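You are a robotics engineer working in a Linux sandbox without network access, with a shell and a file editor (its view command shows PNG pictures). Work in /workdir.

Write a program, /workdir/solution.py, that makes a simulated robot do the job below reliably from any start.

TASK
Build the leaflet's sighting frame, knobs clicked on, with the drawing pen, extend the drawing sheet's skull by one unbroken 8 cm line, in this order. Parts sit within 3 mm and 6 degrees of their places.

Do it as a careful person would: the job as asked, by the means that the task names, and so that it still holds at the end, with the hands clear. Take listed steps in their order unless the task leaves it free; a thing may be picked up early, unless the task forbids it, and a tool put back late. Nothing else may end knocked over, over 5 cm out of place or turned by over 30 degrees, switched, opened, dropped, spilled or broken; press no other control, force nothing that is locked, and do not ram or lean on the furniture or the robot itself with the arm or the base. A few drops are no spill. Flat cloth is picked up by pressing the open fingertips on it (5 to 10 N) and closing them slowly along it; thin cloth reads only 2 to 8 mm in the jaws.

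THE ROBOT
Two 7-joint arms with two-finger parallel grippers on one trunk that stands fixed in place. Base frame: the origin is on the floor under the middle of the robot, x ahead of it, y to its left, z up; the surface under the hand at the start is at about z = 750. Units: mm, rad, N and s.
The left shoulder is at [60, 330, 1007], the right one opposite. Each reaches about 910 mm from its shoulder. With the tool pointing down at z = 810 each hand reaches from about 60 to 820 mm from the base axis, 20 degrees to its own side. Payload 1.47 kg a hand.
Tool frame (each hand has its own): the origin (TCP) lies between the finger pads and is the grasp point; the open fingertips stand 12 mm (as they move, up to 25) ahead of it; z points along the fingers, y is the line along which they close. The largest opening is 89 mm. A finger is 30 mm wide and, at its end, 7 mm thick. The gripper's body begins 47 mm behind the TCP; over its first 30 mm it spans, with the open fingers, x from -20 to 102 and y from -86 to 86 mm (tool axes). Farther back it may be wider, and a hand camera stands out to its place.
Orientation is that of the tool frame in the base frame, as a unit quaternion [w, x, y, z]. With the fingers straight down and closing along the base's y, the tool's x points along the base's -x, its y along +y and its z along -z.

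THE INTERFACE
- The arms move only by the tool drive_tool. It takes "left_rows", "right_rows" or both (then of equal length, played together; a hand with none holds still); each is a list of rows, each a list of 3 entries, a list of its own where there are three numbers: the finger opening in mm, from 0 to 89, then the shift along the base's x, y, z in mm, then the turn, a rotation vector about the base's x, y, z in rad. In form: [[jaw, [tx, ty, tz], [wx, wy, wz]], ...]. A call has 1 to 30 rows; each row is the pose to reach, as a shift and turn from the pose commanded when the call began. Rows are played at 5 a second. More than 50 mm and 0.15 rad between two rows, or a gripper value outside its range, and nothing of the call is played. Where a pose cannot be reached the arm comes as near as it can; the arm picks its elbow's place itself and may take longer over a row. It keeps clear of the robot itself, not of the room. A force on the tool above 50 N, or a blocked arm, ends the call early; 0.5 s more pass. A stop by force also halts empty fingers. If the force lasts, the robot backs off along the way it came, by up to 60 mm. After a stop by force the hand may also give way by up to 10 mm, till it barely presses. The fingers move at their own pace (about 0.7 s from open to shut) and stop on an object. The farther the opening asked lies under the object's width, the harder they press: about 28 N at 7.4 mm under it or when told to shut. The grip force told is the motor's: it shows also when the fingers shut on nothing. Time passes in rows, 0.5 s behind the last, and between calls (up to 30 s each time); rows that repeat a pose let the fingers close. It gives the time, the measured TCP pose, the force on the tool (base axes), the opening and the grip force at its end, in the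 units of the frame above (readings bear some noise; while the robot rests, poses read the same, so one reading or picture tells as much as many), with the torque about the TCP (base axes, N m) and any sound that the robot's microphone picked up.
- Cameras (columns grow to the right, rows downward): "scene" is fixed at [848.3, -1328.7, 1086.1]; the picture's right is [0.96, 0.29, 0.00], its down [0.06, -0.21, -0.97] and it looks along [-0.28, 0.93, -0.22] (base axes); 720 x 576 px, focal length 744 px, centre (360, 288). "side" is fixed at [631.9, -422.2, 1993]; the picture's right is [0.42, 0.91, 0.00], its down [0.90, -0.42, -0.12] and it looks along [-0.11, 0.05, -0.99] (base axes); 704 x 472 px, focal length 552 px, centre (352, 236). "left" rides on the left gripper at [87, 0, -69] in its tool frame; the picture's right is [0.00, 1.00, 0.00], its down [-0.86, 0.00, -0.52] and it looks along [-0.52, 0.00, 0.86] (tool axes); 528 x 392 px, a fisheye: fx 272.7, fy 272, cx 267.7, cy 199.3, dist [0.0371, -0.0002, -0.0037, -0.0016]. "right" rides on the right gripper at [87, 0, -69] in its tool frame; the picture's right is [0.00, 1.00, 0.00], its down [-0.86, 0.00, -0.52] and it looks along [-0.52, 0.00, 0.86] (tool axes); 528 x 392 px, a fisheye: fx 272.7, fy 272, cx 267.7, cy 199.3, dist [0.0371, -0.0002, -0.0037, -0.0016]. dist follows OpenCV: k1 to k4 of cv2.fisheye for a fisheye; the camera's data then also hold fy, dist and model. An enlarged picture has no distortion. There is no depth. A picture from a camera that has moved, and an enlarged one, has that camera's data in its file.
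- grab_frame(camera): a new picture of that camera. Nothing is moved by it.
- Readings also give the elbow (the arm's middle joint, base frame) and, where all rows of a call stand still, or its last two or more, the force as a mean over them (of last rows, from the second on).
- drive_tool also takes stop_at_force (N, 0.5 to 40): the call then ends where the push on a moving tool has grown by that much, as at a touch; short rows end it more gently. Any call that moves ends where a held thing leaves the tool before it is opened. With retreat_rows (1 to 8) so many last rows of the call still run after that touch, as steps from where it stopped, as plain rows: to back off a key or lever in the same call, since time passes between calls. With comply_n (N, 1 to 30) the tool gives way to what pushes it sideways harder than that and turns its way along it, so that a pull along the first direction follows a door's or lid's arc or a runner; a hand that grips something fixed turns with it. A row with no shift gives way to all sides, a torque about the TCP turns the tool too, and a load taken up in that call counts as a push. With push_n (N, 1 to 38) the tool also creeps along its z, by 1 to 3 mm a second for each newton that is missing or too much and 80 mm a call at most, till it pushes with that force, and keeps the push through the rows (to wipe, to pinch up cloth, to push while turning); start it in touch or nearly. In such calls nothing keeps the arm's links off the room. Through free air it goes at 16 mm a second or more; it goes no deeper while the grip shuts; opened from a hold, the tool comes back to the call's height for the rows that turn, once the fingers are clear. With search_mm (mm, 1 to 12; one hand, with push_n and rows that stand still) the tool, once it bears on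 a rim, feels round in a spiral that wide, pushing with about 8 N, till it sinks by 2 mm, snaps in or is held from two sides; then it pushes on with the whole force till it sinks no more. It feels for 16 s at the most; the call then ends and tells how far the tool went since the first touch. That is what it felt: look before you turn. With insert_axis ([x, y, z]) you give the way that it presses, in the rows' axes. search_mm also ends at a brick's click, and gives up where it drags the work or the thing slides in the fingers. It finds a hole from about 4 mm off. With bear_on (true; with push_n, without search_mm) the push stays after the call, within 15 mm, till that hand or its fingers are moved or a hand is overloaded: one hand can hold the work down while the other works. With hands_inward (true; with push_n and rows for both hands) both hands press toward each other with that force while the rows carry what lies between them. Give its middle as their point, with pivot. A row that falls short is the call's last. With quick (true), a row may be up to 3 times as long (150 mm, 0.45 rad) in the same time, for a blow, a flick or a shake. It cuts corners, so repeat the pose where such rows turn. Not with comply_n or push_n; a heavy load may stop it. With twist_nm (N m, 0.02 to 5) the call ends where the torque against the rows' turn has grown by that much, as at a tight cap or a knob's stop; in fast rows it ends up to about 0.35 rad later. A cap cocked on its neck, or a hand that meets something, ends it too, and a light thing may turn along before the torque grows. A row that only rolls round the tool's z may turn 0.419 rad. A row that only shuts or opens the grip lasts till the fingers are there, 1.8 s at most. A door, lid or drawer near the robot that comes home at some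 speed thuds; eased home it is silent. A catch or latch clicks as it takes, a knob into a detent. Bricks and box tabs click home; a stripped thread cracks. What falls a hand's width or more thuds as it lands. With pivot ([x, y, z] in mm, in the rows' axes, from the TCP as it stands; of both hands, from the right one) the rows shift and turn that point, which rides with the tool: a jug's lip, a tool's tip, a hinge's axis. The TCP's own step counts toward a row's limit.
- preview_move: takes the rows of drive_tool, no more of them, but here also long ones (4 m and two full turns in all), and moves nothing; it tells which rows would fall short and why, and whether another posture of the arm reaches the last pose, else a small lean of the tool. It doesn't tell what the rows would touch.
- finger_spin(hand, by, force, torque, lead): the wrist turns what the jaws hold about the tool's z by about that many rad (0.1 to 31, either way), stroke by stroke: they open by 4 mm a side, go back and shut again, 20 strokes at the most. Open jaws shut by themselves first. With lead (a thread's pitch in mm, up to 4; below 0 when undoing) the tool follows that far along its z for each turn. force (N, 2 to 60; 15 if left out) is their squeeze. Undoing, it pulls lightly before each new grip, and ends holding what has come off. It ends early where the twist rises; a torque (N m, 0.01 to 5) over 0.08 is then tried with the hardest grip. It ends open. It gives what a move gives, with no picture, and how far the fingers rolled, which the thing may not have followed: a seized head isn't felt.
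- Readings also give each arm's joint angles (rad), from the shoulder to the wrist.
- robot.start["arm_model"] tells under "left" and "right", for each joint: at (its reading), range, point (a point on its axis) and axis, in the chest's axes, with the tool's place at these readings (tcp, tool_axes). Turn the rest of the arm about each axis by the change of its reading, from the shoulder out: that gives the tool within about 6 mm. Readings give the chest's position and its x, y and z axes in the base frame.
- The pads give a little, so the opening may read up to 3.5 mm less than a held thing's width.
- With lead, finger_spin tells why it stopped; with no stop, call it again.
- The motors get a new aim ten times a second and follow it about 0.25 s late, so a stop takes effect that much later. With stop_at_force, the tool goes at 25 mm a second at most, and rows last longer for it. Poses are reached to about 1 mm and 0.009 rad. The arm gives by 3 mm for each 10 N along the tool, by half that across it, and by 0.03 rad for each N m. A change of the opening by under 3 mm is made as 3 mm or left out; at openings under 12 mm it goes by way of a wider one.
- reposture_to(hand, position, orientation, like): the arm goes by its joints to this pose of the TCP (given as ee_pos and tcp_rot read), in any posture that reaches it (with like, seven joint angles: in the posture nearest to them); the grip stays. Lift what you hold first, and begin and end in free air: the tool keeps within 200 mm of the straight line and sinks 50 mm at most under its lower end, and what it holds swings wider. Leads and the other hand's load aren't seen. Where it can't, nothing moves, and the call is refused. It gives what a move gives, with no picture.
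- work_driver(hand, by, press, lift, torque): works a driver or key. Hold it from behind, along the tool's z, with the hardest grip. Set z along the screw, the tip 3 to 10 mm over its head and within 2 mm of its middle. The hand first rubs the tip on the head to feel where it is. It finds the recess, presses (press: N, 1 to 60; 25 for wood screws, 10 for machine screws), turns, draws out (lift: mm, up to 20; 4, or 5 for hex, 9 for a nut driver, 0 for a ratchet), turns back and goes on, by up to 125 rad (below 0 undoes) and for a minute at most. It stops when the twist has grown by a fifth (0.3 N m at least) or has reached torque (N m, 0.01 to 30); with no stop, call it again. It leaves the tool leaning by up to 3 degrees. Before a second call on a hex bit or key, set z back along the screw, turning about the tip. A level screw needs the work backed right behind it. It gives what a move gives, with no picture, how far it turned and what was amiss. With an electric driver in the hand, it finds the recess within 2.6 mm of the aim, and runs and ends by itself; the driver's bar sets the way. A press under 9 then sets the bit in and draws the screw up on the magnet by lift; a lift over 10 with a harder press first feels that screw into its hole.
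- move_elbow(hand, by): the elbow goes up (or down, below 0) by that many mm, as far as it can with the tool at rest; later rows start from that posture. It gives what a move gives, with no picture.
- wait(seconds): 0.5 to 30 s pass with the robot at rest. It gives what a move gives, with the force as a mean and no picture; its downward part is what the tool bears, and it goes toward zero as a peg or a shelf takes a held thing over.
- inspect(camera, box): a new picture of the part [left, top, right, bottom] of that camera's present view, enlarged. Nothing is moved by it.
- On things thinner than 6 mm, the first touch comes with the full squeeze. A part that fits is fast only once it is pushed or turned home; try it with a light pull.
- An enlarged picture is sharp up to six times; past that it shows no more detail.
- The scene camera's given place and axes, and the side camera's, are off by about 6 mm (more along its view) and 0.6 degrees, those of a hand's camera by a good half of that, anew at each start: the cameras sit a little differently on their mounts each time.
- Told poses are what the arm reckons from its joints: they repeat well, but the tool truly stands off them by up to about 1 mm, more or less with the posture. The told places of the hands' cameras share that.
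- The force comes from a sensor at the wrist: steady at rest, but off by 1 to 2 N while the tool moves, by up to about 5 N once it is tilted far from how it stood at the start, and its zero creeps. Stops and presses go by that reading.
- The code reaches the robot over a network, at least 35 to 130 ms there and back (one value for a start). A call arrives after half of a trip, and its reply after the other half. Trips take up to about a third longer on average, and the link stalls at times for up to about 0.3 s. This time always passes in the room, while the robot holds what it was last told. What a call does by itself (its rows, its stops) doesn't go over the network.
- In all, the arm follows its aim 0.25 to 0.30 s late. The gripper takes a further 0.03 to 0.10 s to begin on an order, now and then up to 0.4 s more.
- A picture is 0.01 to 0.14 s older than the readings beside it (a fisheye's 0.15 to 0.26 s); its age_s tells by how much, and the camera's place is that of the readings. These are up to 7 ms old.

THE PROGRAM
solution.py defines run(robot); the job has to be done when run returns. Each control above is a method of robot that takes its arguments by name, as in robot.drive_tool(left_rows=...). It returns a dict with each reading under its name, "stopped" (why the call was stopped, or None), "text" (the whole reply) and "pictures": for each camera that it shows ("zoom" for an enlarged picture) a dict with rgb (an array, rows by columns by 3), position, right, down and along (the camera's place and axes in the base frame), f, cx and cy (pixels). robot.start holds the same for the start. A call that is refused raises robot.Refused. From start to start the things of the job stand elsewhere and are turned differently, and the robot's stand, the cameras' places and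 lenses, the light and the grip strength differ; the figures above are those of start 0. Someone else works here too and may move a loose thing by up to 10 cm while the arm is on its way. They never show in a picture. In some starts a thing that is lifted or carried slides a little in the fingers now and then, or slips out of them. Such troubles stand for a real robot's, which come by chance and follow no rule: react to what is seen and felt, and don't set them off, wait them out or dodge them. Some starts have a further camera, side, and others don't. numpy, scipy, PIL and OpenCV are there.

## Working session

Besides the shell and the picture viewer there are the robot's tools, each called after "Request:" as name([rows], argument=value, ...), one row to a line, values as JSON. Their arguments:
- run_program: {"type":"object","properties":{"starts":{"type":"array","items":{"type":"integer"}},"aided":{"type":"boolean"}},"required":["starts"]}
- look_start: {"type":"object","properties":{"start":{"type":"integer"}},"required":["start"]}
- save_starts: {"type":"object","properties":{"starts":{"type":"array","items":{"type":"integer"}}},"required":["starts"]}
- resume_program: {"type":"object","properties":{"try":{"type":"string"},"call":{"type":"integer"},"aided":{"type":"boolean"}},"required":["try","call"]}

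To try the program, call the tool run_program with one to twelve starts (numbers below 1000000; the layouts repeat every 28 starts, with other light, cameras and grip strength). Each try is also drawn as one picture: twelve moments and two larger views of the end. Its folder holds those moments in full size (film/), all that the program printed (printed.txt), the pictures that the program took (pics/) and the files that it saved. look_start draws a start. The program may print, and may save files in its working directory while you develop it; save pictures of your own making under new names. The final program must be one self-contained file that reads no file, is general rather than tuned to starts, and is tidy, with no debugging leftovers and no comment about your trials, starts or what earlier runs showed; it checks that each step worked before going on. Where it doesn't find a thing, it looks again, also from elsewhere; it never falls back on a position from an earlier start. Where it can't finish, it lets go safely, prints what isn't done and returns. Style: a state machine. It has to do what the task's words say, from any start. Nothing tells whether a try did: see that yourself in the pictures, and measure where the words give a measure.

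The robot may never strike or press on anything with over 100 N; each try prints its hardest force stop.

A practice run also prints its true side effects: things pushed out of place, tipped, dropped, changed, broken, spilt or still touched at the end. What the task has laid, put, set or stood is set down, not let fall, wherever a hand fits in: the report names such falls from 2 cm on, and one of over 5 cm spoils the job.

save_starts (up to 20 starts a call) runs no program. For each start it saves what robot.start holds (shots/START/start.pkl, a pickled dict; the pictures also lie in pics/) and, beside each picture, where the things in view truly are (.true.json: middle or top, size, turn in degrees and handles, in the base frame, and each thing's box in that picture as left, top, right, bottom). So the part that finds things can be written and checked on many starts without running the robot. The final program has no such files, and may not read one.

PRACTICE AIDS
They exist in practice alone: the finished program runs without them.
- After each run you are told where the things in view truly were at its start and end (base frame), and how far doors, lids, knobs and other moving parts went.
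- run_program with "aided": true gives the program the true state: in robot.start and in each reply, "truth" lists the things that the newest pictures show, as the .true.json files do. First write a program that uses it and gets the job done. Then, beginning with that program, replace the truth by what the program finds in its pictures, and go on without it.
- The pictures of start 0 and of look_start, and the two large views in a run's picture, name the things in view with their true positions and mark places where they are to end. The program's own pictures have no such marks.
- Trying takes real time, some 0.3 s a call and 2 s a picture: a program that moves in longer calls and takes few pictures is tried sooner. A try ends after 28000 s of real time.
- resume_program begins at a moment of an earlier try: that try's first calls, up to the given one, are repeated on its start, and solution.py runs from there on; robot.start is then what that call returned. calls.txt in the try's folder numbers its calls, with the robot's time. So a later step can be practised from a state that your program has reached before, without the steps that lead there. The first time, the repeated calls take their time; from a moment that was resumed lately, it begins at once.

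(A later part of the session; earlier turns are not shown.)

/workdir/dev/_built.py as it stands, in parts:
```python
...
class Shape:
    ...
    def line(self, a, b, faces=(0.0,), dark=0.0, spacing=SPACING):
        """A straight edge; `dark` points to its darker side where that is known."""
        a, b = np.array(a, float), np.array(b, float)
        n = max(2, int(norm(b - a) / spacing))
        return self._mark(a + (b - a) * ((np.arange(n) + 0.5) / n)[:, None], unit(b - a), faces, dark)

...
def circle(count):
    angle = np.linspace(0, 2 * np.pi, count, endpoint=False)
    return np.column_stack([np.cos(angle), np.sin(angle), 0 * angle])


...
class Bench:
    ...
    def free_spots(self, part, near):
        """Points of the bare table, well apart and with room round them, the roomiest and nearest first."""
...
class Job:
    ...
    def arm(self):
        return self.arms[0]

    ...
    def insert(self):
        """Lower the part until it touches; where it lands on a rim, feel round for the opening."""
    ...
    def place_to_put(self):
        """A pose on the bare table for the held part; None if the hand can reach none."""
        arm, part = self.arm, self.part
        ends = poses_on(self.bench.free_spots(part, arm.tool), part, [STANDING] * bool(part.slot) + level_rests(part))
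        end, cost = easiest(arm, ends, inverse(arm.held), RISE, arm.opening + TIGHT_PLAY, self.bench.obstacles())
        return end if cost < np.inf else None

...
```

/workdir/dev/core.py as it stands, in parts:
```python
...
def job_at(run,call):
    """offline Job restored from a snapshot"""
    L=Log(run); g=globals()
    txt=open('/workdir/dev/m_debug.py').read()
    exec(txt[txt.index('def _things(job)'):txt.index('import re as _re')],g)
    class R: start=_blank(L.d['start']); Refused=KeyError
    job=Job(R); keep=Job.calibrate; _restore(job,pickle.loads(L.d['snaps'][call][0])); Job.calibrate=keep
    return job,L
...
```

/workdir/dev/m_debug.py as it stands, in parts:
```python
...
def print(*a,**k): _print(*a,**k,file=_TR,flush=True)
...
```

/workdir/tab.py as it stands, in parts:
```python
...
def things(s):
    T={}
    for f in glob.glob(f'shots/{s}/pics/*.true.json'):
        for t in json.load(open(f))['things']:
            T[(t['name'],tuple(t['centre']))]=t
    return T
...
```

```bash
cd /workdir && cat src/f_arm.py; cat dev/core.py; cat dev/m_debug.py
```

```text
# ---------------------------------------------------------------------------- arms

class ArmModel:
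    """Kinematics of one arm, for postures with the elbow up and the third joint at zero."""

    FREE = [0, 1, 3, 4, 5, 6]
    STRAIGHT_ELBOW = 0.4

    def __init__(self, start, side):
        told = start['arm_model'][side]
        chest = np.eye(4)
        chest[:3, :3], chest[:3, 3] = np.transpose(start['chest axes']), start['chest position']
        self.rest, self.limits = np.array(told['at']), np.array(told['range'])
        self.points = apply(chest, told['point'])
        self.axes = unit(np.array(told['axis']) @ chest[:3, :3].T)
        turn = Rotation.from_matrix(np.transpose(told['tool_axes'])).as_rotvec()
        self.tool = chest @ pose(told['tcp'], turn)

    def forward(self, joints):
        """The tool's pose, and a point on each joint's axis with its direction."""
        turns = Rotation.from_rotvec(self.axes * (joints - self.rest)[:, None]).as_matrix()
        T, step, points, axes = np.eye(4), np.eye(4), [], []
        for turn, point, axis in zip(turns, self.points, self.axes):
            points.append(apply(T, point))
            axes.append(T[:3, :3] @ axis)
            step[:3, :3], step[:3, 3] = turn, point - turn @ point
            T = T @ step
        return T @ self.tool, np.array(points), np.array(axes)

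    def solve(self, T):
        """Joint angles for a tool pose, or None where it is out of reach."""
        out = T[:3, 3] - self.points[0]
        joints = np.array([self.axes[0, 2] * np.arctan2(out[1], out[0]), 0.2, 0, 1.6, 0, 1.3, 0])
        now, _, axes = self.forward(joints)
        joints[6] = turn_between(now, T) @ axes[6]
        for _ in range(25):
            now, points, axes = self.forward(joints)
            miss = np.r_[(T[:3, 3] - now[:3, 3]) / 300, turn_between(now, T)]
            if np.abs(miss).max() < 1e-3:
                joints[6] = wrap(joints[6])
                return joints if self.margin(joints) > 0 else None
            slope = np.vstack([np.cross(axes, now[:3, 3] - points).T / 300, axes.T])[:, self.FREE]
            step = np.linalg.solve(slope.T @ slope + 1e-3 * np.eye(6), slope.T @ miss)
            joints[self.FREE] += step * min(1.0, 0.5 / np.abs(step).max())
        return None

    def solids(self, joints, opening):
        """The hand, wrist and forearm in a posture."""
        T, points, _ = self.forward(joints)
        return [*T @ hand_solids(opening), beam(points[3], points[4], 55, 60), beam(points[4], points[6], 55, 60)]

    def margin(self, joints):
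        """How far, in rad, a posture is from joint limits and from a straight elbow or wrist."""
        return min((joints - self.limits[:, 0]).min(), (self.limits[:, 1] - joints).min(),
                   joints[3] - self.STRAIGHT_ELBOW - 0.2, joints[5] - 0.1)


class Arm:
    """One arm with its gripper and hand camera."""

    def __init__(self, robot, side):
        self.robot, self.side = robot, side
        self.model = ArmModel(robot.start, side)
        self.reply = robot.start
        self.aim = self.tool
        self.jaw = self.opening
        self.lens = robot.start['pictures'][side]
        self.told_mount = inverse(self.model.tool) @ camera_pose(self.lens)
        self.mount = self.told_mount
        self.settled = True
        self.sounds = ''
        self.part = None            # what the jaws hold
        self.held = None            # its pose in the tool frame

    def _read(self, name):
        return np.array(self.reply[f'{self.side}_{name}'], float)

    @property
    def tool(self):
        w, x, y, z = self._read('tcp_rot')
        return pose(self._read('ee_pos'), Rotation.from_quat([x, y, z, w]).as_rotvec())

    @property
    def joints(self):
        return self._read('joint angles')

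    @property
    def force(self):
        return self._read('contact_force')

    @property
    def opening(self):
        return float(self._read('gripper_width'))

    @property
    def shoulder(self):
        return self.model.points[0]

    def load(self):
        """The solids that the hand carries, in the tool frame."""
        return [self.held @ box for box in self.part.solids] if self.part else []

    def solids(self):
        """The arm and its load where they are."""
        return [*self.model.solids(self.joints, self.opening), *(self.tool @ box for box in self.load())]

    def screens(self):
        """What the held part hides from the camera."""
        return [(self.tool @ self.held, self.part.shape)] if self.part else []

    def _call(self, control, aim, **arguments):
        """Run a control; returns why it was stopped, or None."""
        self.reply = getattr(self.robot, control)(**arguments)
        self.settled = False
        self.sounds += self.reply.get('heard') or ''
        stopped = self.reply['stopped']
        self.aim = self.tool if stopped or aim is None else aim
        if self.part and self.opening < 1.5:
            raise Trouble(f'the {self.part.name} slipped out of the fingers')
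        return stopped

    def follow(self, poses, **options):
        """Drive through the poses, one to a row."""
        rows = [[float(self.jaw), (T[:3, 3] - self.aim[:3, 3]).tolist(),
                 turn_between(self.aim, T).tolist()] for T in poses]
        aim = None if 'push_n' in options or 'comply_n' in options else poses[-1]
        return self._call('drive_tool', aim, **{f'{self.side}_rows': rows}, **options)

    def move(self, T, step=30.0, **options):
        """Go straight to a pose, at `step` mm to a row or as near to that as one call allows."""
        shift, turn = T[:3, 3] - self.aim[:3, 3], turn_between(self.aim, T)
        n = int(np.clip(np.ceil(max(norm(shift) / step, norm(turn) / 0.1)), 1, 30))
        start = self.aim
        return self.follow([pose(start[:3, 3] + shift * k / n, turn * k / n) @ shifted(start, -start[:3, 3])
                            for k in range(1, n + 1)], **options)

    def go(self, T):
        """Like move, but with no call where the hand is there already."""
        return self.move(T) if norm((T - self.aim)[:3, 3]) > 1 else None

    def swing(self, start, end):
        """Follow the tool's way from one posture to another, in legs that each end in its posture."""
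        postures = np.linspace(start, end, 200)
        poses = [self.model.forward(joints)[0] for joints in postures]
        rows = np.cumsum([max(norm((b - a)[:3, 3]) / 36, norm(turn_between(a, b)) / 0.11)
                          for a, b in zip(poses, poses[1:])])
        marks = 1 + np.flatnonzero(np.diff(rows.astype(int), append=-1))
        for leg in np.array_split(marks, 1 + len(marks) // 10):
            stopped = self.follow([poses[k] for k in leg]) or self.reposture(postures[leg[-1]])
            if stopped:
                return stopped
        return None

    def reposture(self, joints):
        """Bring the elbow back to where the posture has it, with the tool in its place."""
        if np.abs(self.joints - joints).max() < 0.15:
            return None
        x, y, z, w = Rotation.from_matrix(self.aim[:3, :3]).as_quat().tolist()
        try:
            return self._call('reposture_to', self.aim, hand=self.side, position=self.aim[:3, 3].tolist(),
                              orientation=[w, x, y, z], like=joints.tolist())
        except self.robot.Refused:
            return None

    def set_jaw(self, opening):
        self.jaw = opening
        return self.follow([self.aim] * 2)

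    def rest(self):
        """Let the arm come to rest; the force is then read as a mean."""
        return self._call('wait', self.aim, seconds=0.5)

    def _shot(self, picture):
        tool = camera_pose(picture) @ inverse(self.told_mount)
        return Shot(picture, tool @ self.mount, tool, self.opening)

    def _settle(self):
        if not self.settled:
            time.sleep(0.35)
            self.settled = True

    def look(self):
        self._settle()
        return self._shot(self.robot.grab_frame(camera=self.side)['pictures'][self.side])

    def zoom(self, points, margin=10.0):
        """An enlarged picture of these points with `margin` mm round them; None if out of view."""
        view = Shot(self.lens, self.tool @ self.mount, self.tool, self.opening)
        points = np.atleast_2d(points)
        pixels = view.project(points)
        spare = (margin * self.lens['f'] / norm(points - view.eye))[:, None]
        low = np.maximum((pixels - spare).min(0), 0)
        high = np.minimum((pixels + spare).max(0), view.size)
        if np.any(high - low < 4):
            return None
        half = np.minimum(max(44, (high - low).max() / 2), view.size / 2)
        middle = np.clip((low + high) / 2, half, view.size - half)
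        self._settle()
        box = np.rint(np.r_[middle - half, middle + half]).astype(int).tolist()
        return self._shot(self.robot.inspect(camera=self.side, box=box)['pictures']['zoom'])

    def calibrate(self):
        """Find how the camera sits on the hand from its view of the open fingers."""
        outline, views = finger_outline(self.opening), []
        for side in (-1, 1):
            finger = [(x, side * (self.opening / 2 + 3), z) for x, z in ((16, 11), (-15, -18))]
            shot = self.zoom(apply(self.tool, finger), 8)
            views.append((Shot(shot.picture, self.told_mount, np.eye(4), shot.opening), outline))
        found = fit_shape(views, np.eye(4), [5, 5, 5, 0.012, 0.012, 0.012], frame=self.told_mount)
        if found.support < 0.7:
            return False
        self.mount = inverse(found.pose) @ self.told_mount
        return True


import glob
_src=''.join(open(f).read() for f in sorted(glob.glob('/workdir/src/*.py')))
open('/workdir/dev/_built.py','w').write(_src)
exec(compile(_src,'/workdir/dev/_built.py','exec'))
np.set_printoptions(precision=3,suppress=True,linewidth=170)
from PIL import Image
def overlay(shot,items,gamma=0.7,scale=1,others=()):
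    im=(255*(shot.rgb/255)**gamma).astype(np.uint8)
    im=cv2.resize(im,None,fx=scale,fy=scale,interpolation=cv2.INTER_CUBIC)
    for T,shape,col in items:
        P,_,_=shape.edges(apply(inverse(T),shot.eye)); P=apply(T,P)
        if not shape.on_hand: P=P[shot.sees(P,others)]
        for u,v in (shot.project(P)+.5)*scale-.5:
            if abs(u)<5000 and abs(v)<5000: cv2.circle(im,(int(u*16),int(v*16)),16,col,-1,cv2.LINE_AA,4)
    return Image.fromarray(im)
import pickle,sys,os,json
sys.path.insert(0,'/workdir/dev'); sys.path.insert(0,'/workdir')
from mont import mont
def load(s,run='012'):
    log,T=pickle.load(open(f'/workdir/runs/{run}_start{s}/log.pkl','rb'))
    return [(tag,Shot(p,c,t,o)) for tag,p,c,t,o in log],T
def tp(T,n): return [flat(*t['centre'],np.radians(t['yaw'] or 0)) for k,t in sorted(T.items()) if t['name']==n]
H={'grooved post':82,'bottom rail':10,'top rail':5,'grid pane':52,'peep sight':24,'post knob':10,'sight rod':36.5,'sight sleeve':20,'frame base':11,'frame board':14}
def rundir(r):
    return sorted(glob.glob(f'/workdir/runs/{r}*'))[0] if not os.path.isdir(f'/workdir/runs/{r}') else f'/workdir/runs/{r}'
class Log:
    def __init__(s,r):
        d=pickle.load(open(rundir(r)+'/log.pkl','rb')); s.fits=d['fits']; s.raw=d['shots']; s.truth=d['truth']; s.d=d
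        b=Bench(); s.shape={t.name:t.shape for t in (*[v for v in vars(b).values() if isinstance(v,Thing)],*b.parts)}
    def shot(s,i):
        p,c,t,o=s.raw[i][:4]; return Shot({**p,'rgb':cv2.imdecode(p['rgb'],1)},c,t,o)
    def refit(s,i,shape=None,prior=None):
        f=s.fits[i]
        return fit_shape([(s.shot(k),shape or s.shape[f['name']]) for k in f['shots']],f['guess'],f['prior'] if prior is None else prior,f['frame'],[(T,s.shape[n]) for T,n in f['others'] if n in s.shape])
    def view(s,i,scale=1.2,gamma=.7):
        f=s.fits[i]; out=[]
        for k in f['shots']:
            im=overlay(s.shot(k),[(f['pose'],s.shape[f['name']],(0,255,0))],gamma,scale,[(T,s.shape[n]) for T,n in f['others'] if n in s.shape])
            ImageDraw.Draw(im).text((3,3),f"{i} {f['name']} {f['support']:.2f} {f['state']}",fill=(255,0,255)); out.append(im)
        return out
from PIL import ImageDraw
def job_at(run,call):
    """offline Job restored from a snapshot"""
    L=Log(run); g=globals()
    txt=open('/workdir/dev/m_debug.py').read()
    exec(txt[txt.index('def _things(job)'):txt.index('import re as _re')],g)
    class R: start=_blank(L.d['start']); Refused=KeyError
    job=Job(R); keep=Job.calibrate; _restore(job,pickle.loads(L.d['snaps'][call][0])); Job.calibrate=keep
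    return job,L
def why(arm,T,opening,bench,*but):
    q=arm.model.solve(T); out=['posture',None if q is None else q.round(2)]
    sol=list(T@hand_solids(opening)) if q is None else arm.model.solids(q,opening)
    for t in bench.things(*but):
        g=[gaps(b,[t.pose@x for x in t.solids]).min() for b in sol]
        if min(g)<15: out.append((t.name,int(np.argmin(g)),round(min(g),1)))
    return out
def plan_way(b,p,arms): return Planner(b,p,arms).way()
def halved(s,k=2):
    p=dict(s.picture); p['rgb']=cv2.resize(np.asarray(p['rgb']),None,fx=1/k,fy=1/k,interpolation=cv2.INTER_AREA)
    for a in('f','cx','cy','fy'):
        if a in p: p[a]=p[a]/k
    return Shot(p,s.camera,s.tool,s.opening)


# ======== dev only: tracing
import pickle as _pk, traceback as _tb
import builtins as _b
_print=_b.print; _TR=open('trace.txt','w') if __name__!='solution' else None
def print(*a,**k): _print(*a,**k,file=_TR,flush=True)
_FITS=[]; _N=[0]; _JOB=[None]; _TRUTH={}
_fit0=fit_shape
def _r(v,n=1): return '['+' '.join(f'{x:.{n}f}' for x in np.ravel(v))+']'
def _name(shape):
    j=_JOB[0]
    for t in (j.bench.board,j.bench.base,j.bench.leaflet,*j.bench.parts,*[v for v in vars(j.bench).values() if isinstance(v,Thing)]):
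        if t.shape is shape: return t.name
    return 'hand' if shape.on_hand else '?'
def fit_shape(views,guess,prior,frame=None,others=()):
    f=_fit0(views,guess,prior,frame,others)
    F=guess if frame is None else frame
    d=inverse(F)@f.pose@inverse(guess)@F
    nm=_name(views[0][1])
    callers=[__import__('sys')._getframe(k).f_code.co_name for k in (1,2)]
    if 'fit_loose' in callers: return f
    quiet=callers[1]=='measure_held' and callers[0]!='measure_held' or callers[0]=='measure_held' and len(views)==1 or 'best_fit' in callers
    if not quiet: print(f'      fit#{len(_FITS)} {nm} s={f.support:.2f}/{f.in_view:.1f} d={_r(d[:3,3])} r={_r(1000*turn_between(np.eye(4),d),0)} at={_r(f.pose[:3,3])}')
    _FITS.append(dict(name=nm,state=getattr(_JOB[0],'_st',''),guess=guess,prior=prior,frame=frame,pose=f.pose,support=f.support,
        others=[(T,_name(s)) for T,s in others],shots=[getattr(s,'_id',None) for s,_ in views]))
    return f
_SHOTS=[]; _Q=[{}]
_shot0=Arm._shot
def _shot(self,picture):
    s=_shot0(self,picture); s._id=len(_SHOTS)
    _SHOTS.append(({**picture,'rgb':cv2.imencode('.png',np.asarray(picture['rgb'],np.uint8))[1]},s.camera,s.tool,s.opening,_N[0],getattr(_JOB[0],'_st','')))
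    return s
Arm._shot=_shot
class _Spy:
    def __init__(s,r): s._r=r; s.start=r.start; s.Refused=r.Refused
    def __getattr__(s,name):
        fn=getattr(s._r,name)
        def call(**k):
            try: out=fn(**k)
            except Exception as e:
                print('    REFUSED',name,str(e)[:300]); raise
            _N[0]+=1
            for t in out.get('truth',[]) or []: _TRUTH[(t['name'],tuple(t['centre']))]=(_N[0],t)
            if name not in('inspect','grab_frame'):
                sw=__import__('sys')._getframe(3).f_code.co_name in('swing','go','set_jaw') or __import__('sys')._getframe(4).f_code.co_name=='go'; sw=sw and not out['stopped'] and not out.get('heard')
                side=k.get('hand') or ('left' if 'left_rows' in k else 'right' if 'right_rows' in k else _JOB[0].arm.side)
                opt={a:b for a,b in k.items() if a not in('left_rows','right_rows','hand','position','orientation','like')}
                extra={a:b for a,b in out.items() if not a.startswith(('left','right','chest','stopped')) and a not in('text','pictures','stopped','time_s','truth')}
                rows=k.get(side+'_rows')
                what=f'{name[:5]} {side[0]}'+(f' n{len(rows)} j{rows[-1][0]:.0f} {_r(rows[-1][1])}' if rows else '')
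                if not sw: print(f'    {_N[0]} t{out["time_s"]:.0f} {what} {opt or ""} -> {_r(out[side+"_ee_pos"])} F{_r(out[side+"_contact_force"])} w{out[side+"_gripper_width"]} g{out[side+"_gripper_force"]:.0f} {(out["stopped"] or "")[:110].replace('the force on the tool changed by as much as was asked','FORCE').split('; the comm')[0]} {extra or ""}')
                if name=='reposture_to' and np.abs(_Q[0].get(side,0)-np.array(k['like'])).max()>0.7: print('      drift was',_r(_Q[0].get(side,0)-np.array(k['like']),2))
                _Q[0][side]=np.array(out[side+'_joint angles'])
                if name=='reposture_to' and np.abs(np.array(out[side+'_joint angles'])-k['like']).max()>0.25: print('      posture differs',_r(out[side+'_joint angles'],2),_r(k['like'],2))
            return out
        return call
def _true(name,c):
    nm={'post':'grooved post','knob':'post knob'}.get(name,name)
    ts=[t for n,t in _TRUTH.values() if t['name']==nm and n>_N[0]-8]
    t=min(ts,key=lambda t:norm(t['centre']-c),default=None)
    return f"true {t['centre']} tilt {t.get('tilt')}" if t else ''
_gp0=guess_poses
def guess_poses(shots,part,spot,reach,bench,hints):
    fits=_gp0(shots,part,spot,reach,bench,hints)
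    for f in [f for k,f in enumerate(fits[:1 if reach<50 else 3]) if f.evidence>0.33 or reach<50]:
        c=apply(f.pose,part.middle)
        _FITS.append(dict(name=part.name,state='search',guess=f.pose,prior=ANYHOW,frame=None,pose=f.pose,support=f.support,others=[],shots=[s._id for s in shots]))
        print(f'      guess#{len(_FITS)-1} r{reach:.0f} ev={f.evidence:.2f} s={f.support:.2f} v={f.in_view:.1f} tone={f.tone:.2f} at={_r(c)} tilt={np.degrees(lean_of(f.pose)):.0f}',_true(part.name,c))
    return fits
_mh0=Job.measure_held
def _mh(self,*a):
    old=self.arm.held; _mh0(self,*a); d=self.arm.held@inverse(old)
    print(f'      held moved {_r(apply(self.arm.held,self.arm.part.middle)-apply(old,self.arm.part.middle))} r={_r(1000*turn_between(np.eye(4),d),0)} best={max(f["support"] for f in _FITS[-5:]):.2f}')
Job.measure_held=_mh
_plan0=Job.plan
def _plan(self):
    t0=time.process_time(); w=_plan0(self)
    if w: print(f'      way {w.purpose} {w.arm.side} cost {w.cost:.1f} lean {lean_of(w.starts[0]@w.grip@pose(turn=(np.pi,0,0))):.2f} from {_r(w.starts[0][:3,3],0)} tilt {np.degrees(lean_of(w.starts[0])):.0f} to {_r(w.end[:3,3],0)} {time.process_time()-t0:.0f}s')
    return w
Job.plan=_plan
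def _wrap(name):
    fn=getattr(Job,name)
    def w(self,*a,**k):
        self._st=name+' '+(self.part.name if self.part else '')
        print('  ==',self._st,'@%d'%_N[0]); _SNAPS.setdefault(_N[0],[]).append(_snap(self,name))
        try: return fn(self,*a,**k)
        except Trouble as e:
            print('  !! TROUBLE',e); _EV.append(f'{_N[0]}:{e}'); raise
    w.__name__=name
    setattr(Job,name,w)
_EV=[]; _SNAPS={}; _START=[None]
def _things(job): b=job.bench; return [b.board,b.base,b.leaflet,*b.parts,b.helper]
def _strip(r): return {k:({c:{a:b for a,b in p.items() if a!='rgb'} for c,p in v.items()} if k=='pictures' else v) for k,v in r.items() if k not in('text','truth')}
def _blank(start):
    for c in('left','right'): start['pictures'][c]['rgb']=np.zeros((392,528,3),np.uint8)
    return start
def _plain(job,v):
    if isinstance(v,Thing): return ('@thing',_things(job).index(v))
    if isinstance(v,Arm): return ('@arm',v.side)
    if isinstance(v,Way): return ('@way',{k:_plain(job,x) for k,x in vars(v).items()})
    if isinstance(v,list): return [_plain(job,x) for x in v]
    return v
def _rich(job,v):
    if isinstance(v,tuple) and v and isinstance(v[0],str) and v[0].startswith('@'):
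        if v[0]=='@thing': return _things(job)[v[1]]
        if v[0]=='@arm': return job._arms[v[1]]
        return Way(**{k:_rich(job,x) for k,x in v[1].items()})
    if isinstance(v,list): return [_rich(job,x) for x in v]
    return v
def _snap(job,state):
    return _pk.dumps(dict(state=state,job={k:_plain(job,v) for k,v in vars(job).items() if k not in('robot','bench','_arms') and not isinstance(v,TopView)},
        things=[{k:v for k,v in vars(t).items() if k in('pose','done','last_seen') or k=='solids' and t is job.bench.helper} for t in _things(job)],
        arms={a.side:{k:(_strip(v) if k=='reply' else _plain(job,v)) for k,v in vars(a).items() if k not in('robot','model','lens')} for a in job.arms}))
def _restore(job,d):
    job._arms={a.side:a for a in job.arms}
    for t,v in zip(_things(job),d['things']): vars(t).update(v)
    for side,v in d['arms'].items(): vars(job._arms[side]).update({k:_rich(job,x) for k,x in v.items()})
    vars(job).update({k:_rich(job,v) for k,v in d['job'].items()})
    first=Job.calibrate
    def once(self):
        Job.calibrate=first; return getattr(self,globals().get('_GOTO') or d['state'])
    Job.calibrate=once
import re as _re, inspect as _in
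for _n,_f in list(vars(Job).items()):
    if callable(_f) and _n in _STATES.split(): _wrap(_n)
def run(robot):
    spy=_Spy(robot)
    if '_RESUME' in globals():
        import base64; spy.start,d,_N[0]=_pk.loads(base64.b64decode(_RESUME)); _blank(spy.start)
    _START[0]=_strip(spy.start); job=Job(spy); _JOB[0]=job
    if '_RESUME' in globals(): _restore(job,_pk.loads(d))
    if '_hook' in globals(): _hook(job)
    try: job.run()
    except Trouble: pass
    except Exception: print(_tb.format_exc()[-900:]); _EV.append('CRASH '+_tb.format_exc()[-300:])
    finally:
        _pk.dump(dict(fits=_FITS,shots=_SHOTS,truth=_TRUTH,snaps=_SNAPS,start=_START[0]),open('log.pkl','wb'))
        _TR.close(); _print('SUMMARY seated',sum(p.done for p in job.bench.parts),'calls',_N[0],'events',_EV)
```

```bash
cd /workdir && cat dev/pq dev/pb; ls runs | tail -30; dev/pq 029_start35 1 130 170 | tail -75
```

```text
#!/bin/bash
# pq run from to [width]: everything between two calls, less the multi-start fits and plain travel
/workdir/dev/pb $1 $2 $3 '.' ${4:-160} | awk '/fit#/{ n=$2 $3; c++; last=$0; if (n==p) {next} p=n; print; next } {p=""; print}' | grep -v 'guess#.*r150 ev=0.[0-2]' | grep -vE 'drive . n[0-9]+ j[0-9]+ \[[^]]*\] +-> .* g[0-9]+ *$'
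#!/bin/bash
# pb run from to : brief log between two call numbers (states, guesses, ways, troubles, stops)
/workdir/dev/pl $1 | awk -v a=$2 -v b=$3 '{ if (match($0,/@[0-9]+$/)) n=substr($0,RSTART+1)+0; if (n>=a && n<=b) print }' | grep -E "${4:-guess#|way |!!|\*\*|held moved|Setback|cannot|== (search|drag|present|take_over|lay|press|give_up)}" | grep -v Setback | cut -c1-${5:-150}
026_start4
026_start9
027_start14
027_start15
027_start16
027_start17
027_start18
027_start19
027_start20
027_start21
027_start22
027_start23
027_start24
027_start25
028_start14
028_start15
028_start16
028_start17
028_start3
028_start4
029_start30
029_start31
029_start32
029_start33
029_start34
029_start35
029_start36
029_start37
029_start38
029_start39
 == survey @6
 == resume @16
 == choose @16
 way seat right cost 0.2 lean 0.00 from [508 -125 754] tilt 0 to [458 -250 754] 0s
 == approach post @27
 fit#20 post s=0.78/0.9 d=[-0.3 -0.4 0.3] r=[-3 3 3] at=[508.1 -125.4 754.3]
 == grasp post @33
 36 t64 drive r n4 j32 [0.0 0.0 -40.0] {sf: 4} -> [507.3 -124.9 878.7] F[0.1 0.3 -0.4] w32.1 g0 
 == lift post @37
 == use post @38
 == carry post @38
 == align post @44
 fit#26 post s=0.35/0.6 d=[0.7 -0.1 -0.7] r=[1 20 -0] at=[455.1 -238.1 768.8]
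 !! TROUBLE the post is not in the jaws as it was
 == recover post @46
 == survey post @47
 == resume post @60
 == use post @60
 == carry post @69
 == align post @71
 fit#47 post s=0.35/0.6 d=[0.8 -0.1 -0.8] r=[0 21 -0] at=[455.7 -238.1 769.4]
 !! TROUBLE the post is not in the jaws as it was
 == recover post @73
 == survey post @74
 == resume post @88
 == use post @88
 == carry post @97
 == align post @99
 fit#68 post s=0.36/0.6 d=[0.7 -0.1 -0.7] r=[1 21 -0] at=[456.4 -237.4 768.8]
 !! TROUBLE the post is not in the jaws as it was
 == recover post @101
 == survey post @102
 == resume post @114
 == use post @114
 == carry post @124
 == align post @126
 fit#89 post s=0.34/0.6 d=[0.8 -0.1 -0.8] r=[1 17 -0] at=[455.4 -239.0 769.3]
 !! TROUBLE the post is not in the jaws as it was
 == recover post @128
 == survey post @129
```

```bash
cd /workdir && for r in runs/028_* runs/029_*; do n=$(basename $r); echo "--- $n"; dev/pl $n | awk '/ == /{st=$2" "$3" "$4" "$5} /held moved/{ s=$0; gsub(/[\[\]=r]/," ",s); split(s,a," "); if (a[3]*a[3]+a[5]*a[5]>6 || a[7]*a[7]>900) print st, $0 } /TROUBLE/{print st,$0}' | cut -c1-130 | uniq -c -f4 | head -8; done 2>&1 | head -90
```

```text
--- 028_start14
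      2 carry bottom rail @90  !! TROUBLE the bottom rail slipped out of the fingers
      1 present bottom rail @200  held moved [1.0 0.1 -2.4] r=[-0 -14 1] best=0.68
      1 use bottom rail @228  !! TROUBLE there is no free way for the left arm
      1 align grid pane @285  held moved [-1.7 -0.1 5.5] r=[0 -39 -1] best=0.73
      1 carry top rail @303  !! TROUBLE the top rail slipped out of the fingers
      1 insert top rail @358  !! TROUBLE the top rail stops 10 mm short of its seat
      1 align top rail @391  held moved [0.1 0.1 1.8] r=[-0 117 -0] best=0.85
      1 approach knob @400   !! TROUBLE the knob is not where it was
--- 028_start15
      1 carry bottom rail @82  !! TROUBLE the bottom rail slipped out of the fingers
      1 align bottom rail @148  held moved [0.8 0.1 1.5] r=[1 44 -1] best=0.60
      1 check grid pane @176  !! TROUBLE the grid pane is not in its place
      1 carry sight rod @324  !! TROUBLE the sight rod slipped out of the fingers
      1 carry sight sleeve @425  !! TROUBLE the sight sleeve slipped out of the fingers
      1 carry peep sight @625  !! TROUBLE the peep sight slipped out of the fingers
      1 draw drawing pen @874  held moved [-1.5 0.2 1.8] r=[0 48 -1] best=0.45
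      1 check_line drawing pen @886  !! TROUBLE the line has a gap
--- 028_start16
      1 carry post @41   !! TROUBLE the post slipped out of the fingers
--- 028_start17
      1 grasp bottom rail @78  !! TROUBLE the fingers met something beside the bottom rail
      1 carry bottom rail @124  !! TROUBLE the bottom rail slipped out of the fingers
      1 carry top rail @324  !! TROUBLE the top rail slipped out of the fingers
      1 carry sight rod @464  !! TROUBLE the sight rod slipped out of the fingers
      1 align sight rod @520  held moved [-0.9 -0.8 2.8] r=[4 -9 -4] best=0.66
      1 insert sight rod @524  !! TROUBLE the sight rod stops 9 mm short of its seat
      1 align sight rod @561  held moved [-6.3 0.4 -4.2] r=[-0 -35 -1] best=0.68
      1 insert sight rod @565  !! TROUBLE the sight rod stops 9 mm short of its seat
--- 028_start3
      1 carry post @59   !! TROUBLE the post slipped out of the fingers
--- 028_start4
      1 carry knob @155   !! TROUBLE the knob slipped out of the fingers
      1 grasp knob @305   !! TROUBLE the fingers met something beside the knob
      1 approach knob @390   !! TROUBLE the knob is not where it was
--- 029_start30
      1 carry bottom rail @87  !! TROUBLE the bottom rail slipped out of the fingers
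      1 insert top rail @237  !! TROUBLE the top rail stops 10 mm short of its seat
      1 align top rail @275  held moved [0.1 0.1 0.8] r=[-0 128 1] best=0.80
      2 align peep sight @437  !! TROUBLE the peep sight is not in the jaws as it was
      1 survey peep sight @474  !! TROUBLE the peep sight slipped out of the fingers
      9 align peep sight @595  !! TROUBLE the peep sight is not in the jaws as it was
--- 029_start31
      1 align post @61   held moved [0.3 -0.1 2.8] r=[4 -7 -0] best=0.83
      1 choose knob @178   !! TROUBLE there is no way to take the knob
--- 029_start32
      1 check grid pane @117  !! TROUBLE the grid pane is not in its place
      1 align grid pane @214  held moved [-4.7 0.3 2.5] r=[-0 -55 3] best=0.53
      1 insert grid pane @218  !! TROUBLE the grid pane stops 96 mm short of its seat
      1 align grid pane @260  held moved [-0.8 0.0 19.3] r=[-0 -110 0] best=0.41
      1 insert grid pane @264  !! TROUBLE the grid pane stops 65 mm short of its seat
      1 align grid pane @308  held moved [4.2 -0.3 0.6] r=[0 6 -1] best=0.43
      1 insert grid pane @312  !! TROUBLE the grid pane stops 62 mm short of its seat
      9 align grid pane @355  !! TROUBLE the grid pane is not in the jaws as it was
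--- 029_start33
      1 carry post @36   !! TROUBLE the post slipped out of the fingers
      1 check grid pane @173  !! TROUBLE the grid pane is not in its place
      1 carry knob @290   !! TROUBLE the knob slipped out of the fingers
      2 approach knob @377   !! TROUBLE the knob is not where it was
      1 insert sight sleeve @668  !! TROUBLE the sight sleeve stops 174 mm short of its seat
      1 align peep sight @733  held moved [-0.0 0.0 4.2] r=[-0 1 -0] best=0.91
      1 lay drawing pen @796  held moved [1.4 0.5 1.9] r=[0 36 3] best=0.51
--- 029_start34
     13 align bottom rail @89  !! TROUBLE the bottom rail is not in the jaws as it was
--- 029_start35
     13 align post @44   !! TROUBLE the post is not in the jaws as it was
--- 029_start36
      1 align bottom rail @87  held moved [-2.3 -0.2 4.8] r=[-1 32 2] best=0.59
      1 lay drawing pen @339  held moved [-8.3 0.4 3.5] r=[-1 -338 0] best=0.51
--- 029_start37
--- 029_start38
      1 align bottom rail @86  held moved [-1.1 -0.0 4.5] r=[1 47 -1] best=0.64
      1 align grid pane @108  held moved [-2.1 0.1 7.0] r=[-0 -30 0] best=0.66
      1 align peep sight @288  held moved [-0.5 0.1 3.3] r=[-0 9 -0] best=0.84
--- 029_start39
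     13 align post @48   !! TROUBLE the post is not in the jaws as it was
```

```bash
cd /workdir && export OMP_NUM_THREADS=1 OPENBLAS_NUM_THREADS=1 && cat > /tmp/t1.py <<'EOF'
exec(open('/workdir/dev/core.py').read())
job,L=job_at('029_start35',88)
print(job.misses,job.setbacks,job.part.name,job.arm.side,job.arm.part and job.arm.part.name)
sp=job.bench.free_spots(job.part,job.arm.tool); print(sp)
print(job.place_to_put())
print(job.arm.held)
EOF
python /tmp/t1.py; dev/pl 029_start35 | sed -n 18,45p | cut -c1-170; cat dev/vf.py dev/h_drop.py dev/h_try.py dev/build.py
```

```text
2 2 post right post
[array([510., 340., 750.]), array([390., 380., 750.]), array([480., 460., 750.]), array([360., 500., 750.])]
None
[[ -1.     -0.     -0.      0.22 ]
 [  0.      1.      0.      0.   ]
 [  0.     -0.     -1.    124.999]
 [  0.      0.      0.      1.   ]]
 fit#26 post s=0.35/0.6 d=[0.7 -0.1 -0.7] r=[1 20 -0] at=[455.1 -238.1 768.8]
 !! TROUBLE the post is not in the jaws as it was
Setback: the post is not in the jaws as it was
 == recover post @46
 47 t80 drive r n9 j0 [0.0 0.0 81.0] -> [457.9 -250.0 999.8] F[0.5 0.6 -0.4] w18.1 g28 
 == survey post @47
 == resume post @60
 == use post @60
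 == carry post @69
 == align post @71
 fit#47 post s=0.35/0.6 d=[0.8 -0.1 -0.8] r=[0 21 -0] at=[455.7 -238.1 769.4]
 !! TROUBLE the post is not in the jaws as it was
Setback: the post is not in the jaws as it was
 == recover post @73
 74 t132 drive r n9 j0 [0.0 0.0 81.0] -> [457.6 -249.9 999.5] F[0.3 0.0 -0.8] w18.1 g27 
 == survey post @74
 == resume post @88
 == use post @88
 == carry post @97
 == align post @99
 fit#68 post s=0.36/0.6 d=[0.7 -0.1 -0.7] r=[1 21 -0] at=[456.4 -237.4 768.8]
 !! TROUBLE the post is not in the jaws as it was
Setback: the post is not in the jaws as it was
 == recover post @101
 102 t185 drive r n9 j0 [0.0 0.0 81.0] -> [458.0 -249.5 999.8] F[0.0 0.2 -0.7] w18.1 g28 
 == survey post @102
 == resume post @114
 == use post @114
# vf.py run scale cols ids...   (id = fit number, or sN for a plain shot)
exec(open('/workdir/dev/core.py').read())
L=Log(sys.argv[1]); sc=float(sys.argv[2]); ims=[]
for a in sys.argv[4:]:
    if '/' in a: r,a=a.split('/'); L=Log(r)
    ims+=[overlay(L.shot(int(a[1:])),[],.7,sc)] if a[0]=='s' else L.view(int(a),sc)
mont(ims,'/workdir/m.png',int(sys.argv[3]))

# ======== dev only: drops put in by hand, to exercise the recovery
_DROP=[None]; _RNG=[None]; _WANT=[lambda job: False]
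_follow0=Arm.follow
def _follow(self,poses,**options):
    if _DROP[0] is None or not self.part or options: return _follow0(self,poses,**options)
    if _DROP[0]>=len(poses):
        _DROP[0]-=len(poses); return _follow0(self,poses,**options)
    k,_DROP[0]=_DROP[0],None
    rows=[[0.0 if i<k else float(max(12.5,self.opening+5)),(T[:3,3]-self.aim[:3,3]).tolist(),turn_between(self.aim,T).tolist()] for i,T in enumerate(poses[:k+3])]
    self.reply=self.robot.drive_tool(**{self.side+'_rows':rows}); self.aim=self.tool
    self.reply=self.robot.drive_tool(**{self.side+'_rows':[[rows[-1][0],[0,0,0],[0,0,0]]]*3})
    print('  ** DROPPED',self.part.name,_r(self.tool[:3,3])); _EV.append('drop')
    return _follow0(self,[self.aim]*2)
Arm.follow=_follow
_travel0=Job.travel
def _travel(self,arm,goal):
    if arm.part and _WANT[0](self):
        _DROP[0]=int(_RNG[0].uniform(0,1)*(norm((goal-arm.aim)[:3,3])/36+1))
    return _travel0(self,arm,goal)
Job.travel=_travel
def _seed(job):
    _RNG[0]=np.random.default_rng(int(abs(sum(job.robot.start['pictures']['left']['position'])+sum(job.robot.start['right_ee_pos']))*100)+globals().get('_SALT',0))

def _hook(job):
    _seed(job); todo={i for i in range(11) if _RNG[0].uniform()<_PDROP.get(i,_PDROP['*'])}; print('will drop',todo)
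    def want(job):
        i=job.bench.parts.index(job.part)
        if i in todo and job._st.startswith(('carry','read_sk')):
            todo.discard(i); return True
    _WANT[0]=want
    align0=Job.align
    def align(self):
        _DROP[0]=None
        return align0(self)
    align.__name__='align'; Job.align=align
import glob,sys,re
src=''.join(open(f).read() for f in sorted(glob.glob('/workdir/src/*.py')))
if sys.argv[1:]:
    job=src[src.index("class Job"):]; states=sorted(set(re.findall(r"self\.(\w+)(?=[\s,)\]}]|$)",job,re.M))&set(re.findall(r"\n    def (\w+)\(self\):",job))-{"arm","way","seat","goal","plan","report","place_to_put"})
    src+='\n_STATES=%r\n'%' '.join(states)
for f in sys.argv[1:]:
    if f[0]=='@':
        import pickle,base64,os
        run,call,*goto=f[1:].split(':'); dd=f'/workdir/runs/{run}'; dd=dd if os.path.isdir(dd) else sorted(glob.glob(dd+'*'))[0]
        d=pickle.load(open(dd+'/log.pkl','rb')); snap=d['snaps'][int(call)][0]
        src+='\n_RESUME=%r\n_GOTO=%r\n'%(base64.b64encode(pickle.dumps((d['start'],snap,int(call)))),goto and goto[0]); print('resume',os.path.basename(dd),call,pickle.loads(snap)['state'])
    elif '=' in f: src+='\n'+f+'\n'
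    else: src+='\n'+open(f).read()
open('/workdir/solution.py','w').write(src.rstrip()+'\n')
compile(src,'solution.py','exec')
```

```bash
cd /workdir && export OMP_NUM_THREADS=1 OPENBLAS_NUM_THREADS=1 && cat > /tmp/t2.py <<'EOF'
import glob,json,numpy as np,cv2
from PIL import Image
import sys; sys.path.insert(0,'/workdir')
import tab
ims=[]
for s in range(28):
    im=np.full((400,260,3),255,np.uint8)
    def px(x,y): return (int((x-180)/3.2),int((600-y)/3.4))
    for t in tab.things(s).values() if isinstance(tab.things(s),dict) else tab.things(s):
        c=t.get('centre') or t.get('middle'); sz=t.get('size'); yaw=np.radians(t.get('yaw') or 0)
        if c is None or sz is None: continue
        R=np.array([[np.cos(yaw),-np.sin(yaw)],[np.sin(yaw),np.cos(yaw)]])
        P=np.array([(1,1),(1,-1),(-1,-1),(-1,1)])*np.array(sz[:2])/2@R.T+c[:2]
        cv2.polylines(im,[np.array([px(*p) for p in P])],True,(0,0,0),1)
    cv2.circle(im,px(60,-330),int(712/3.3),(255,0,0),1); cv2.circle(im,px(60,330),int(712/3.3),(0,0,255),1)
    cv2.line(im,px(270,600),px(270,-760),(0,160,0),1)
    cv2.putText(im,str(s),(3,14),0,.5,(200,0,200),1); cv2.rectangle(im,(0,0),(259,399),(150,150,150))
    ims.append(im)
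M=np.vstack([np.hstack(ims[i:i+7]) for i in range(0,28,7)])
Image.fromarray(M).save('/workdir/m.png')
EOF
python /tmp/t2.py; head -c 600 tab.py
```

```text
import json,glob,pickle,sys
def things(s):
    T={}
    for f in glob.glob(f'shots/{s}/pics/*.true.json'):
        for t in json.load(open(f))['things']:
            T[(t['name'],tuple(t['centre']))]=t
    return T
if __name__=='__main__':
  for s in range(int(sys.argv[1]),int(sys.argv[2])):
    d=pickle.load(open(f'shots/{s}/start.pkl','rb'))
    print('=====',s,list(d['pictures']),d['left_ee_pos'],d['right_ee_pos'],d['chest position'], d['pictures']['scene']['position'])
    for k,t in sorted(things(s).items()):
        print('  ',t['name'],t['centre'],t.get('size'),t.get('yaw'),t.get('tilt'
```

View /workdir/m.png

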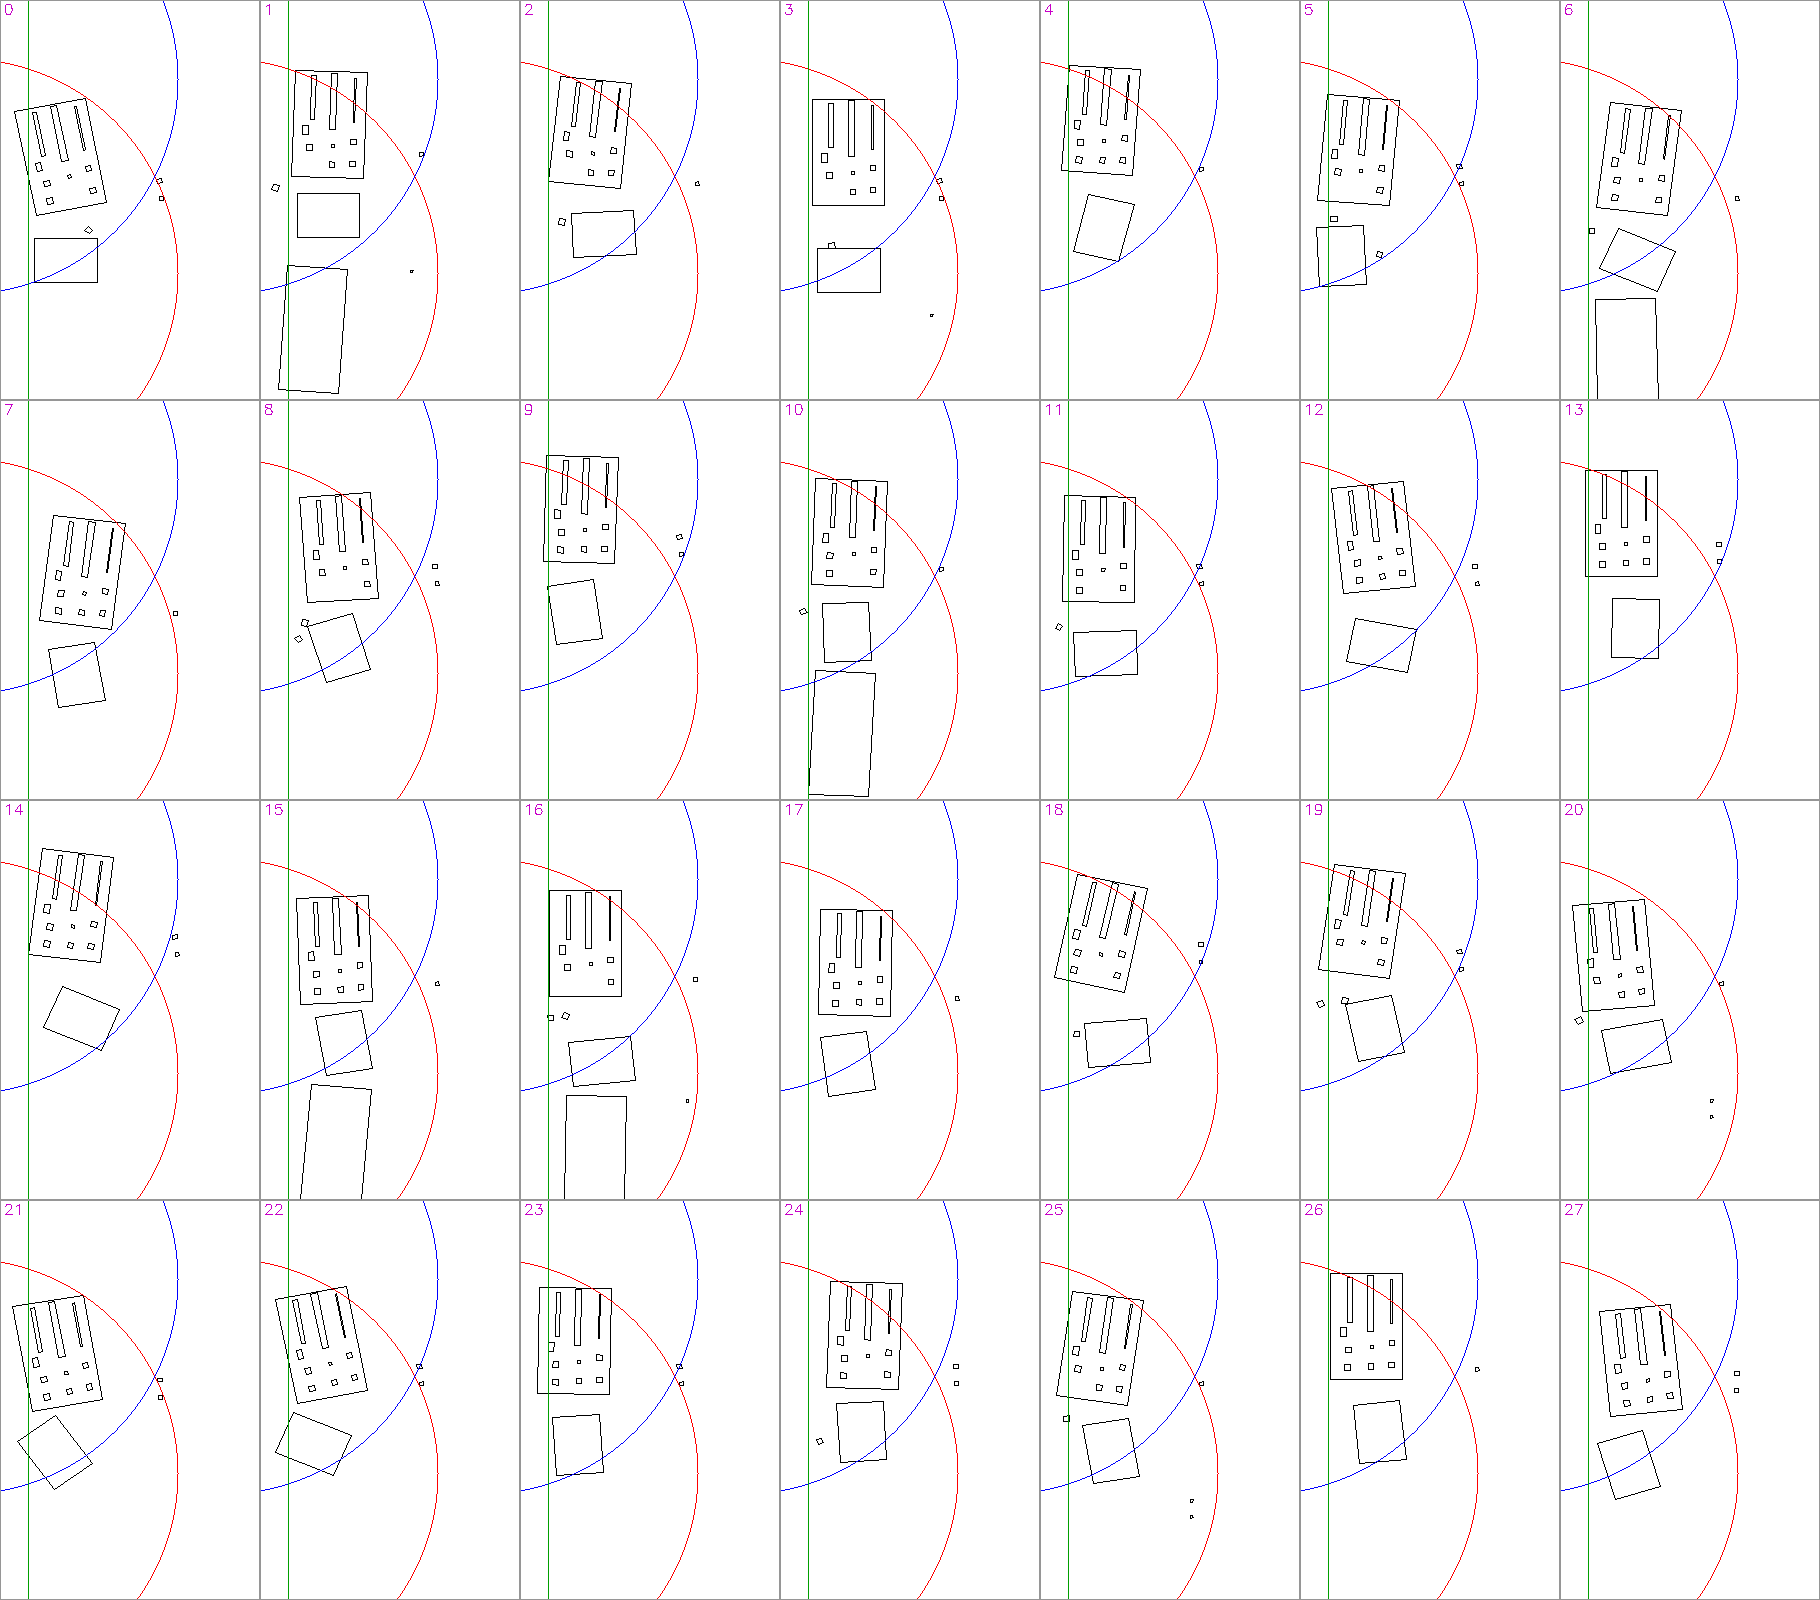

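```bash
cd /workdir && export OMP_NUM_THREADS=1 OPENBLAS_NUM_THREADS=1 && for s in 31 32 36 37 38; do dev/pl 029_start$s | grep -A3 '== check grid' | grep -E 'fit#' | head -1; done; dev/pq 029_start32 100 175 | cut -c1-170 | head -60
```

```text
 fit#115 grid pane s=0.66/1.0 d=[1.1 0.3 -0.3] r=[3 -4 -3] at=[403.2 -271.7 791.7]
 fit#115 grid pane s=0.48/1.0 d=[3.9 -0.6 -0.2] r=[-1 9 1] at=[435.3 -186.2 791.8]
 fit#115 grid pane s=0.59/1.0 d=[-0.7 0.2 -0.5] r=[0 8 -4] at=[478.4 -228.7 791.5]
 fit#115 grid pane s=0.60/1.0 d=[-0.9 -0.8 1.2] r=[-5 11 -4] at=[401.5 -116.6 793.2]
 fit#115 grid pane s=0.73/1.0 d=[0.1 0.3 -0.5] r=[-3 -9 3] at=[441.4 -188.6 791.5]
 == lift grid pane @103
 == use grid pane @104
 == carry grid pane @104
 == align grid pane @110
 fit#113 ? s=0.63/0.4 d=[0.1 0.0 -0.1] r=[0 9 -0] at=[429.9 -186.5 939.9]
 held moved [0.2 -0.1 0.2] r=[0 6 -1] best=0.63
 fit#114 base s=0.54/0.4 d=[-0.4 1.8 0.0] r=[-0 -0 -1] at=[385.3 -174.0 750.0]
 == insert grid pane @114
 115 t170 drive r n27 j0 [0.0 0.0 -131.0] {sf: 5} -> [434.9 -171.1 894.3] F[-0.9 0.5 0.8] w3.5 g26 STOP 27 (right) FORCE 
 == release grid pane @115
 == check grid pane @117
 fit#115 grid pane s=0.48/1.0 d=[3.9 -0.6 -0.2] r=[-1 9 1] at=[435.3 -186.2 791.8]
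 !! TROUBLE the grid pane is not in its place
 == recover grid pane @119
 == survey grid pane @122
 == resume grid pane @140
 == choose grid pane @140
 == search grid pane @140
 posture differs [0.38 0.02 0.29 1.97 -0.35 1.44 2.34] [0.67 0.02 0.00 1.97 -0.35 1.44 2.33]
 guess#131 r150 ev=0.51 s=0.54 v=0.7 tone=0.66 at=[431.1 -184.1 843.3] tilt=2 true [432.0, -185.0, 844.0] tilt 0
 guess#132 r150 ev=0.46 s=0.46 v=0.7 tone=0.75 at=[424.9 -209.0 842.9] tilt=2 true [432.0, -185.0, 844.0] tilt 0
 guess#133 r150 ev=0.45 s=0.53 v=0.6 tone=0.68 at=[437.3 -159.1 844.1] tilt=2 true [432.0, -185.0, 844.0] tilt 0
 posture differs [0.41 0.04 0.27 2.05 -0.36 1.35 2.38] [0.67 0.04 0.00 2.05 -0.35 1.34 2.37]
 guess#134 r12 ev=0.50 s=0.53 v=0.9 tone=0.65 at=[437.8 -159.9 844.2] tilt=0 true [432.0, -185.0, 844.0] tilt 0
 guess#135 r12 ev=0.45 s=0.47 v=0.8 tone=0.67 at=[425.7 -210.0 844.4] tilt=1 true [432.0, -185.0, 844.0] tilt 0
 guess#136 r12 ev=0.54 s=0.54 v=0.9 tone=0.77 at=[438.0 -159.6 844.2] tilt=1 true [432.0, -185.0, 844.0] tilt 0
```

```bash
cd /workdir && export OMP_NUM_THREADS=1 OPENBLAS_NUM_THREADS=1 && python dev/vf.py 029_start32 1.1 3 115 113 134 136 && dev/pl 029_start32 | sed -n '/== approach grid/,/== check grid/p' | head -24 | cut -c1-150
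```

```text
Traceback (most recent call last):
  File "/workdir/dev/vf.py", line 6, in <module>
    ims+=[overlay(L.shot(int(a[1:])),[],.7,sc)] if a[0]=='s' else L.view(int(a),sc)
                                                                  ~~~~~~^^^^^^^^^^^
  File "<string>", line 38, in view
KeyError: '?'
```

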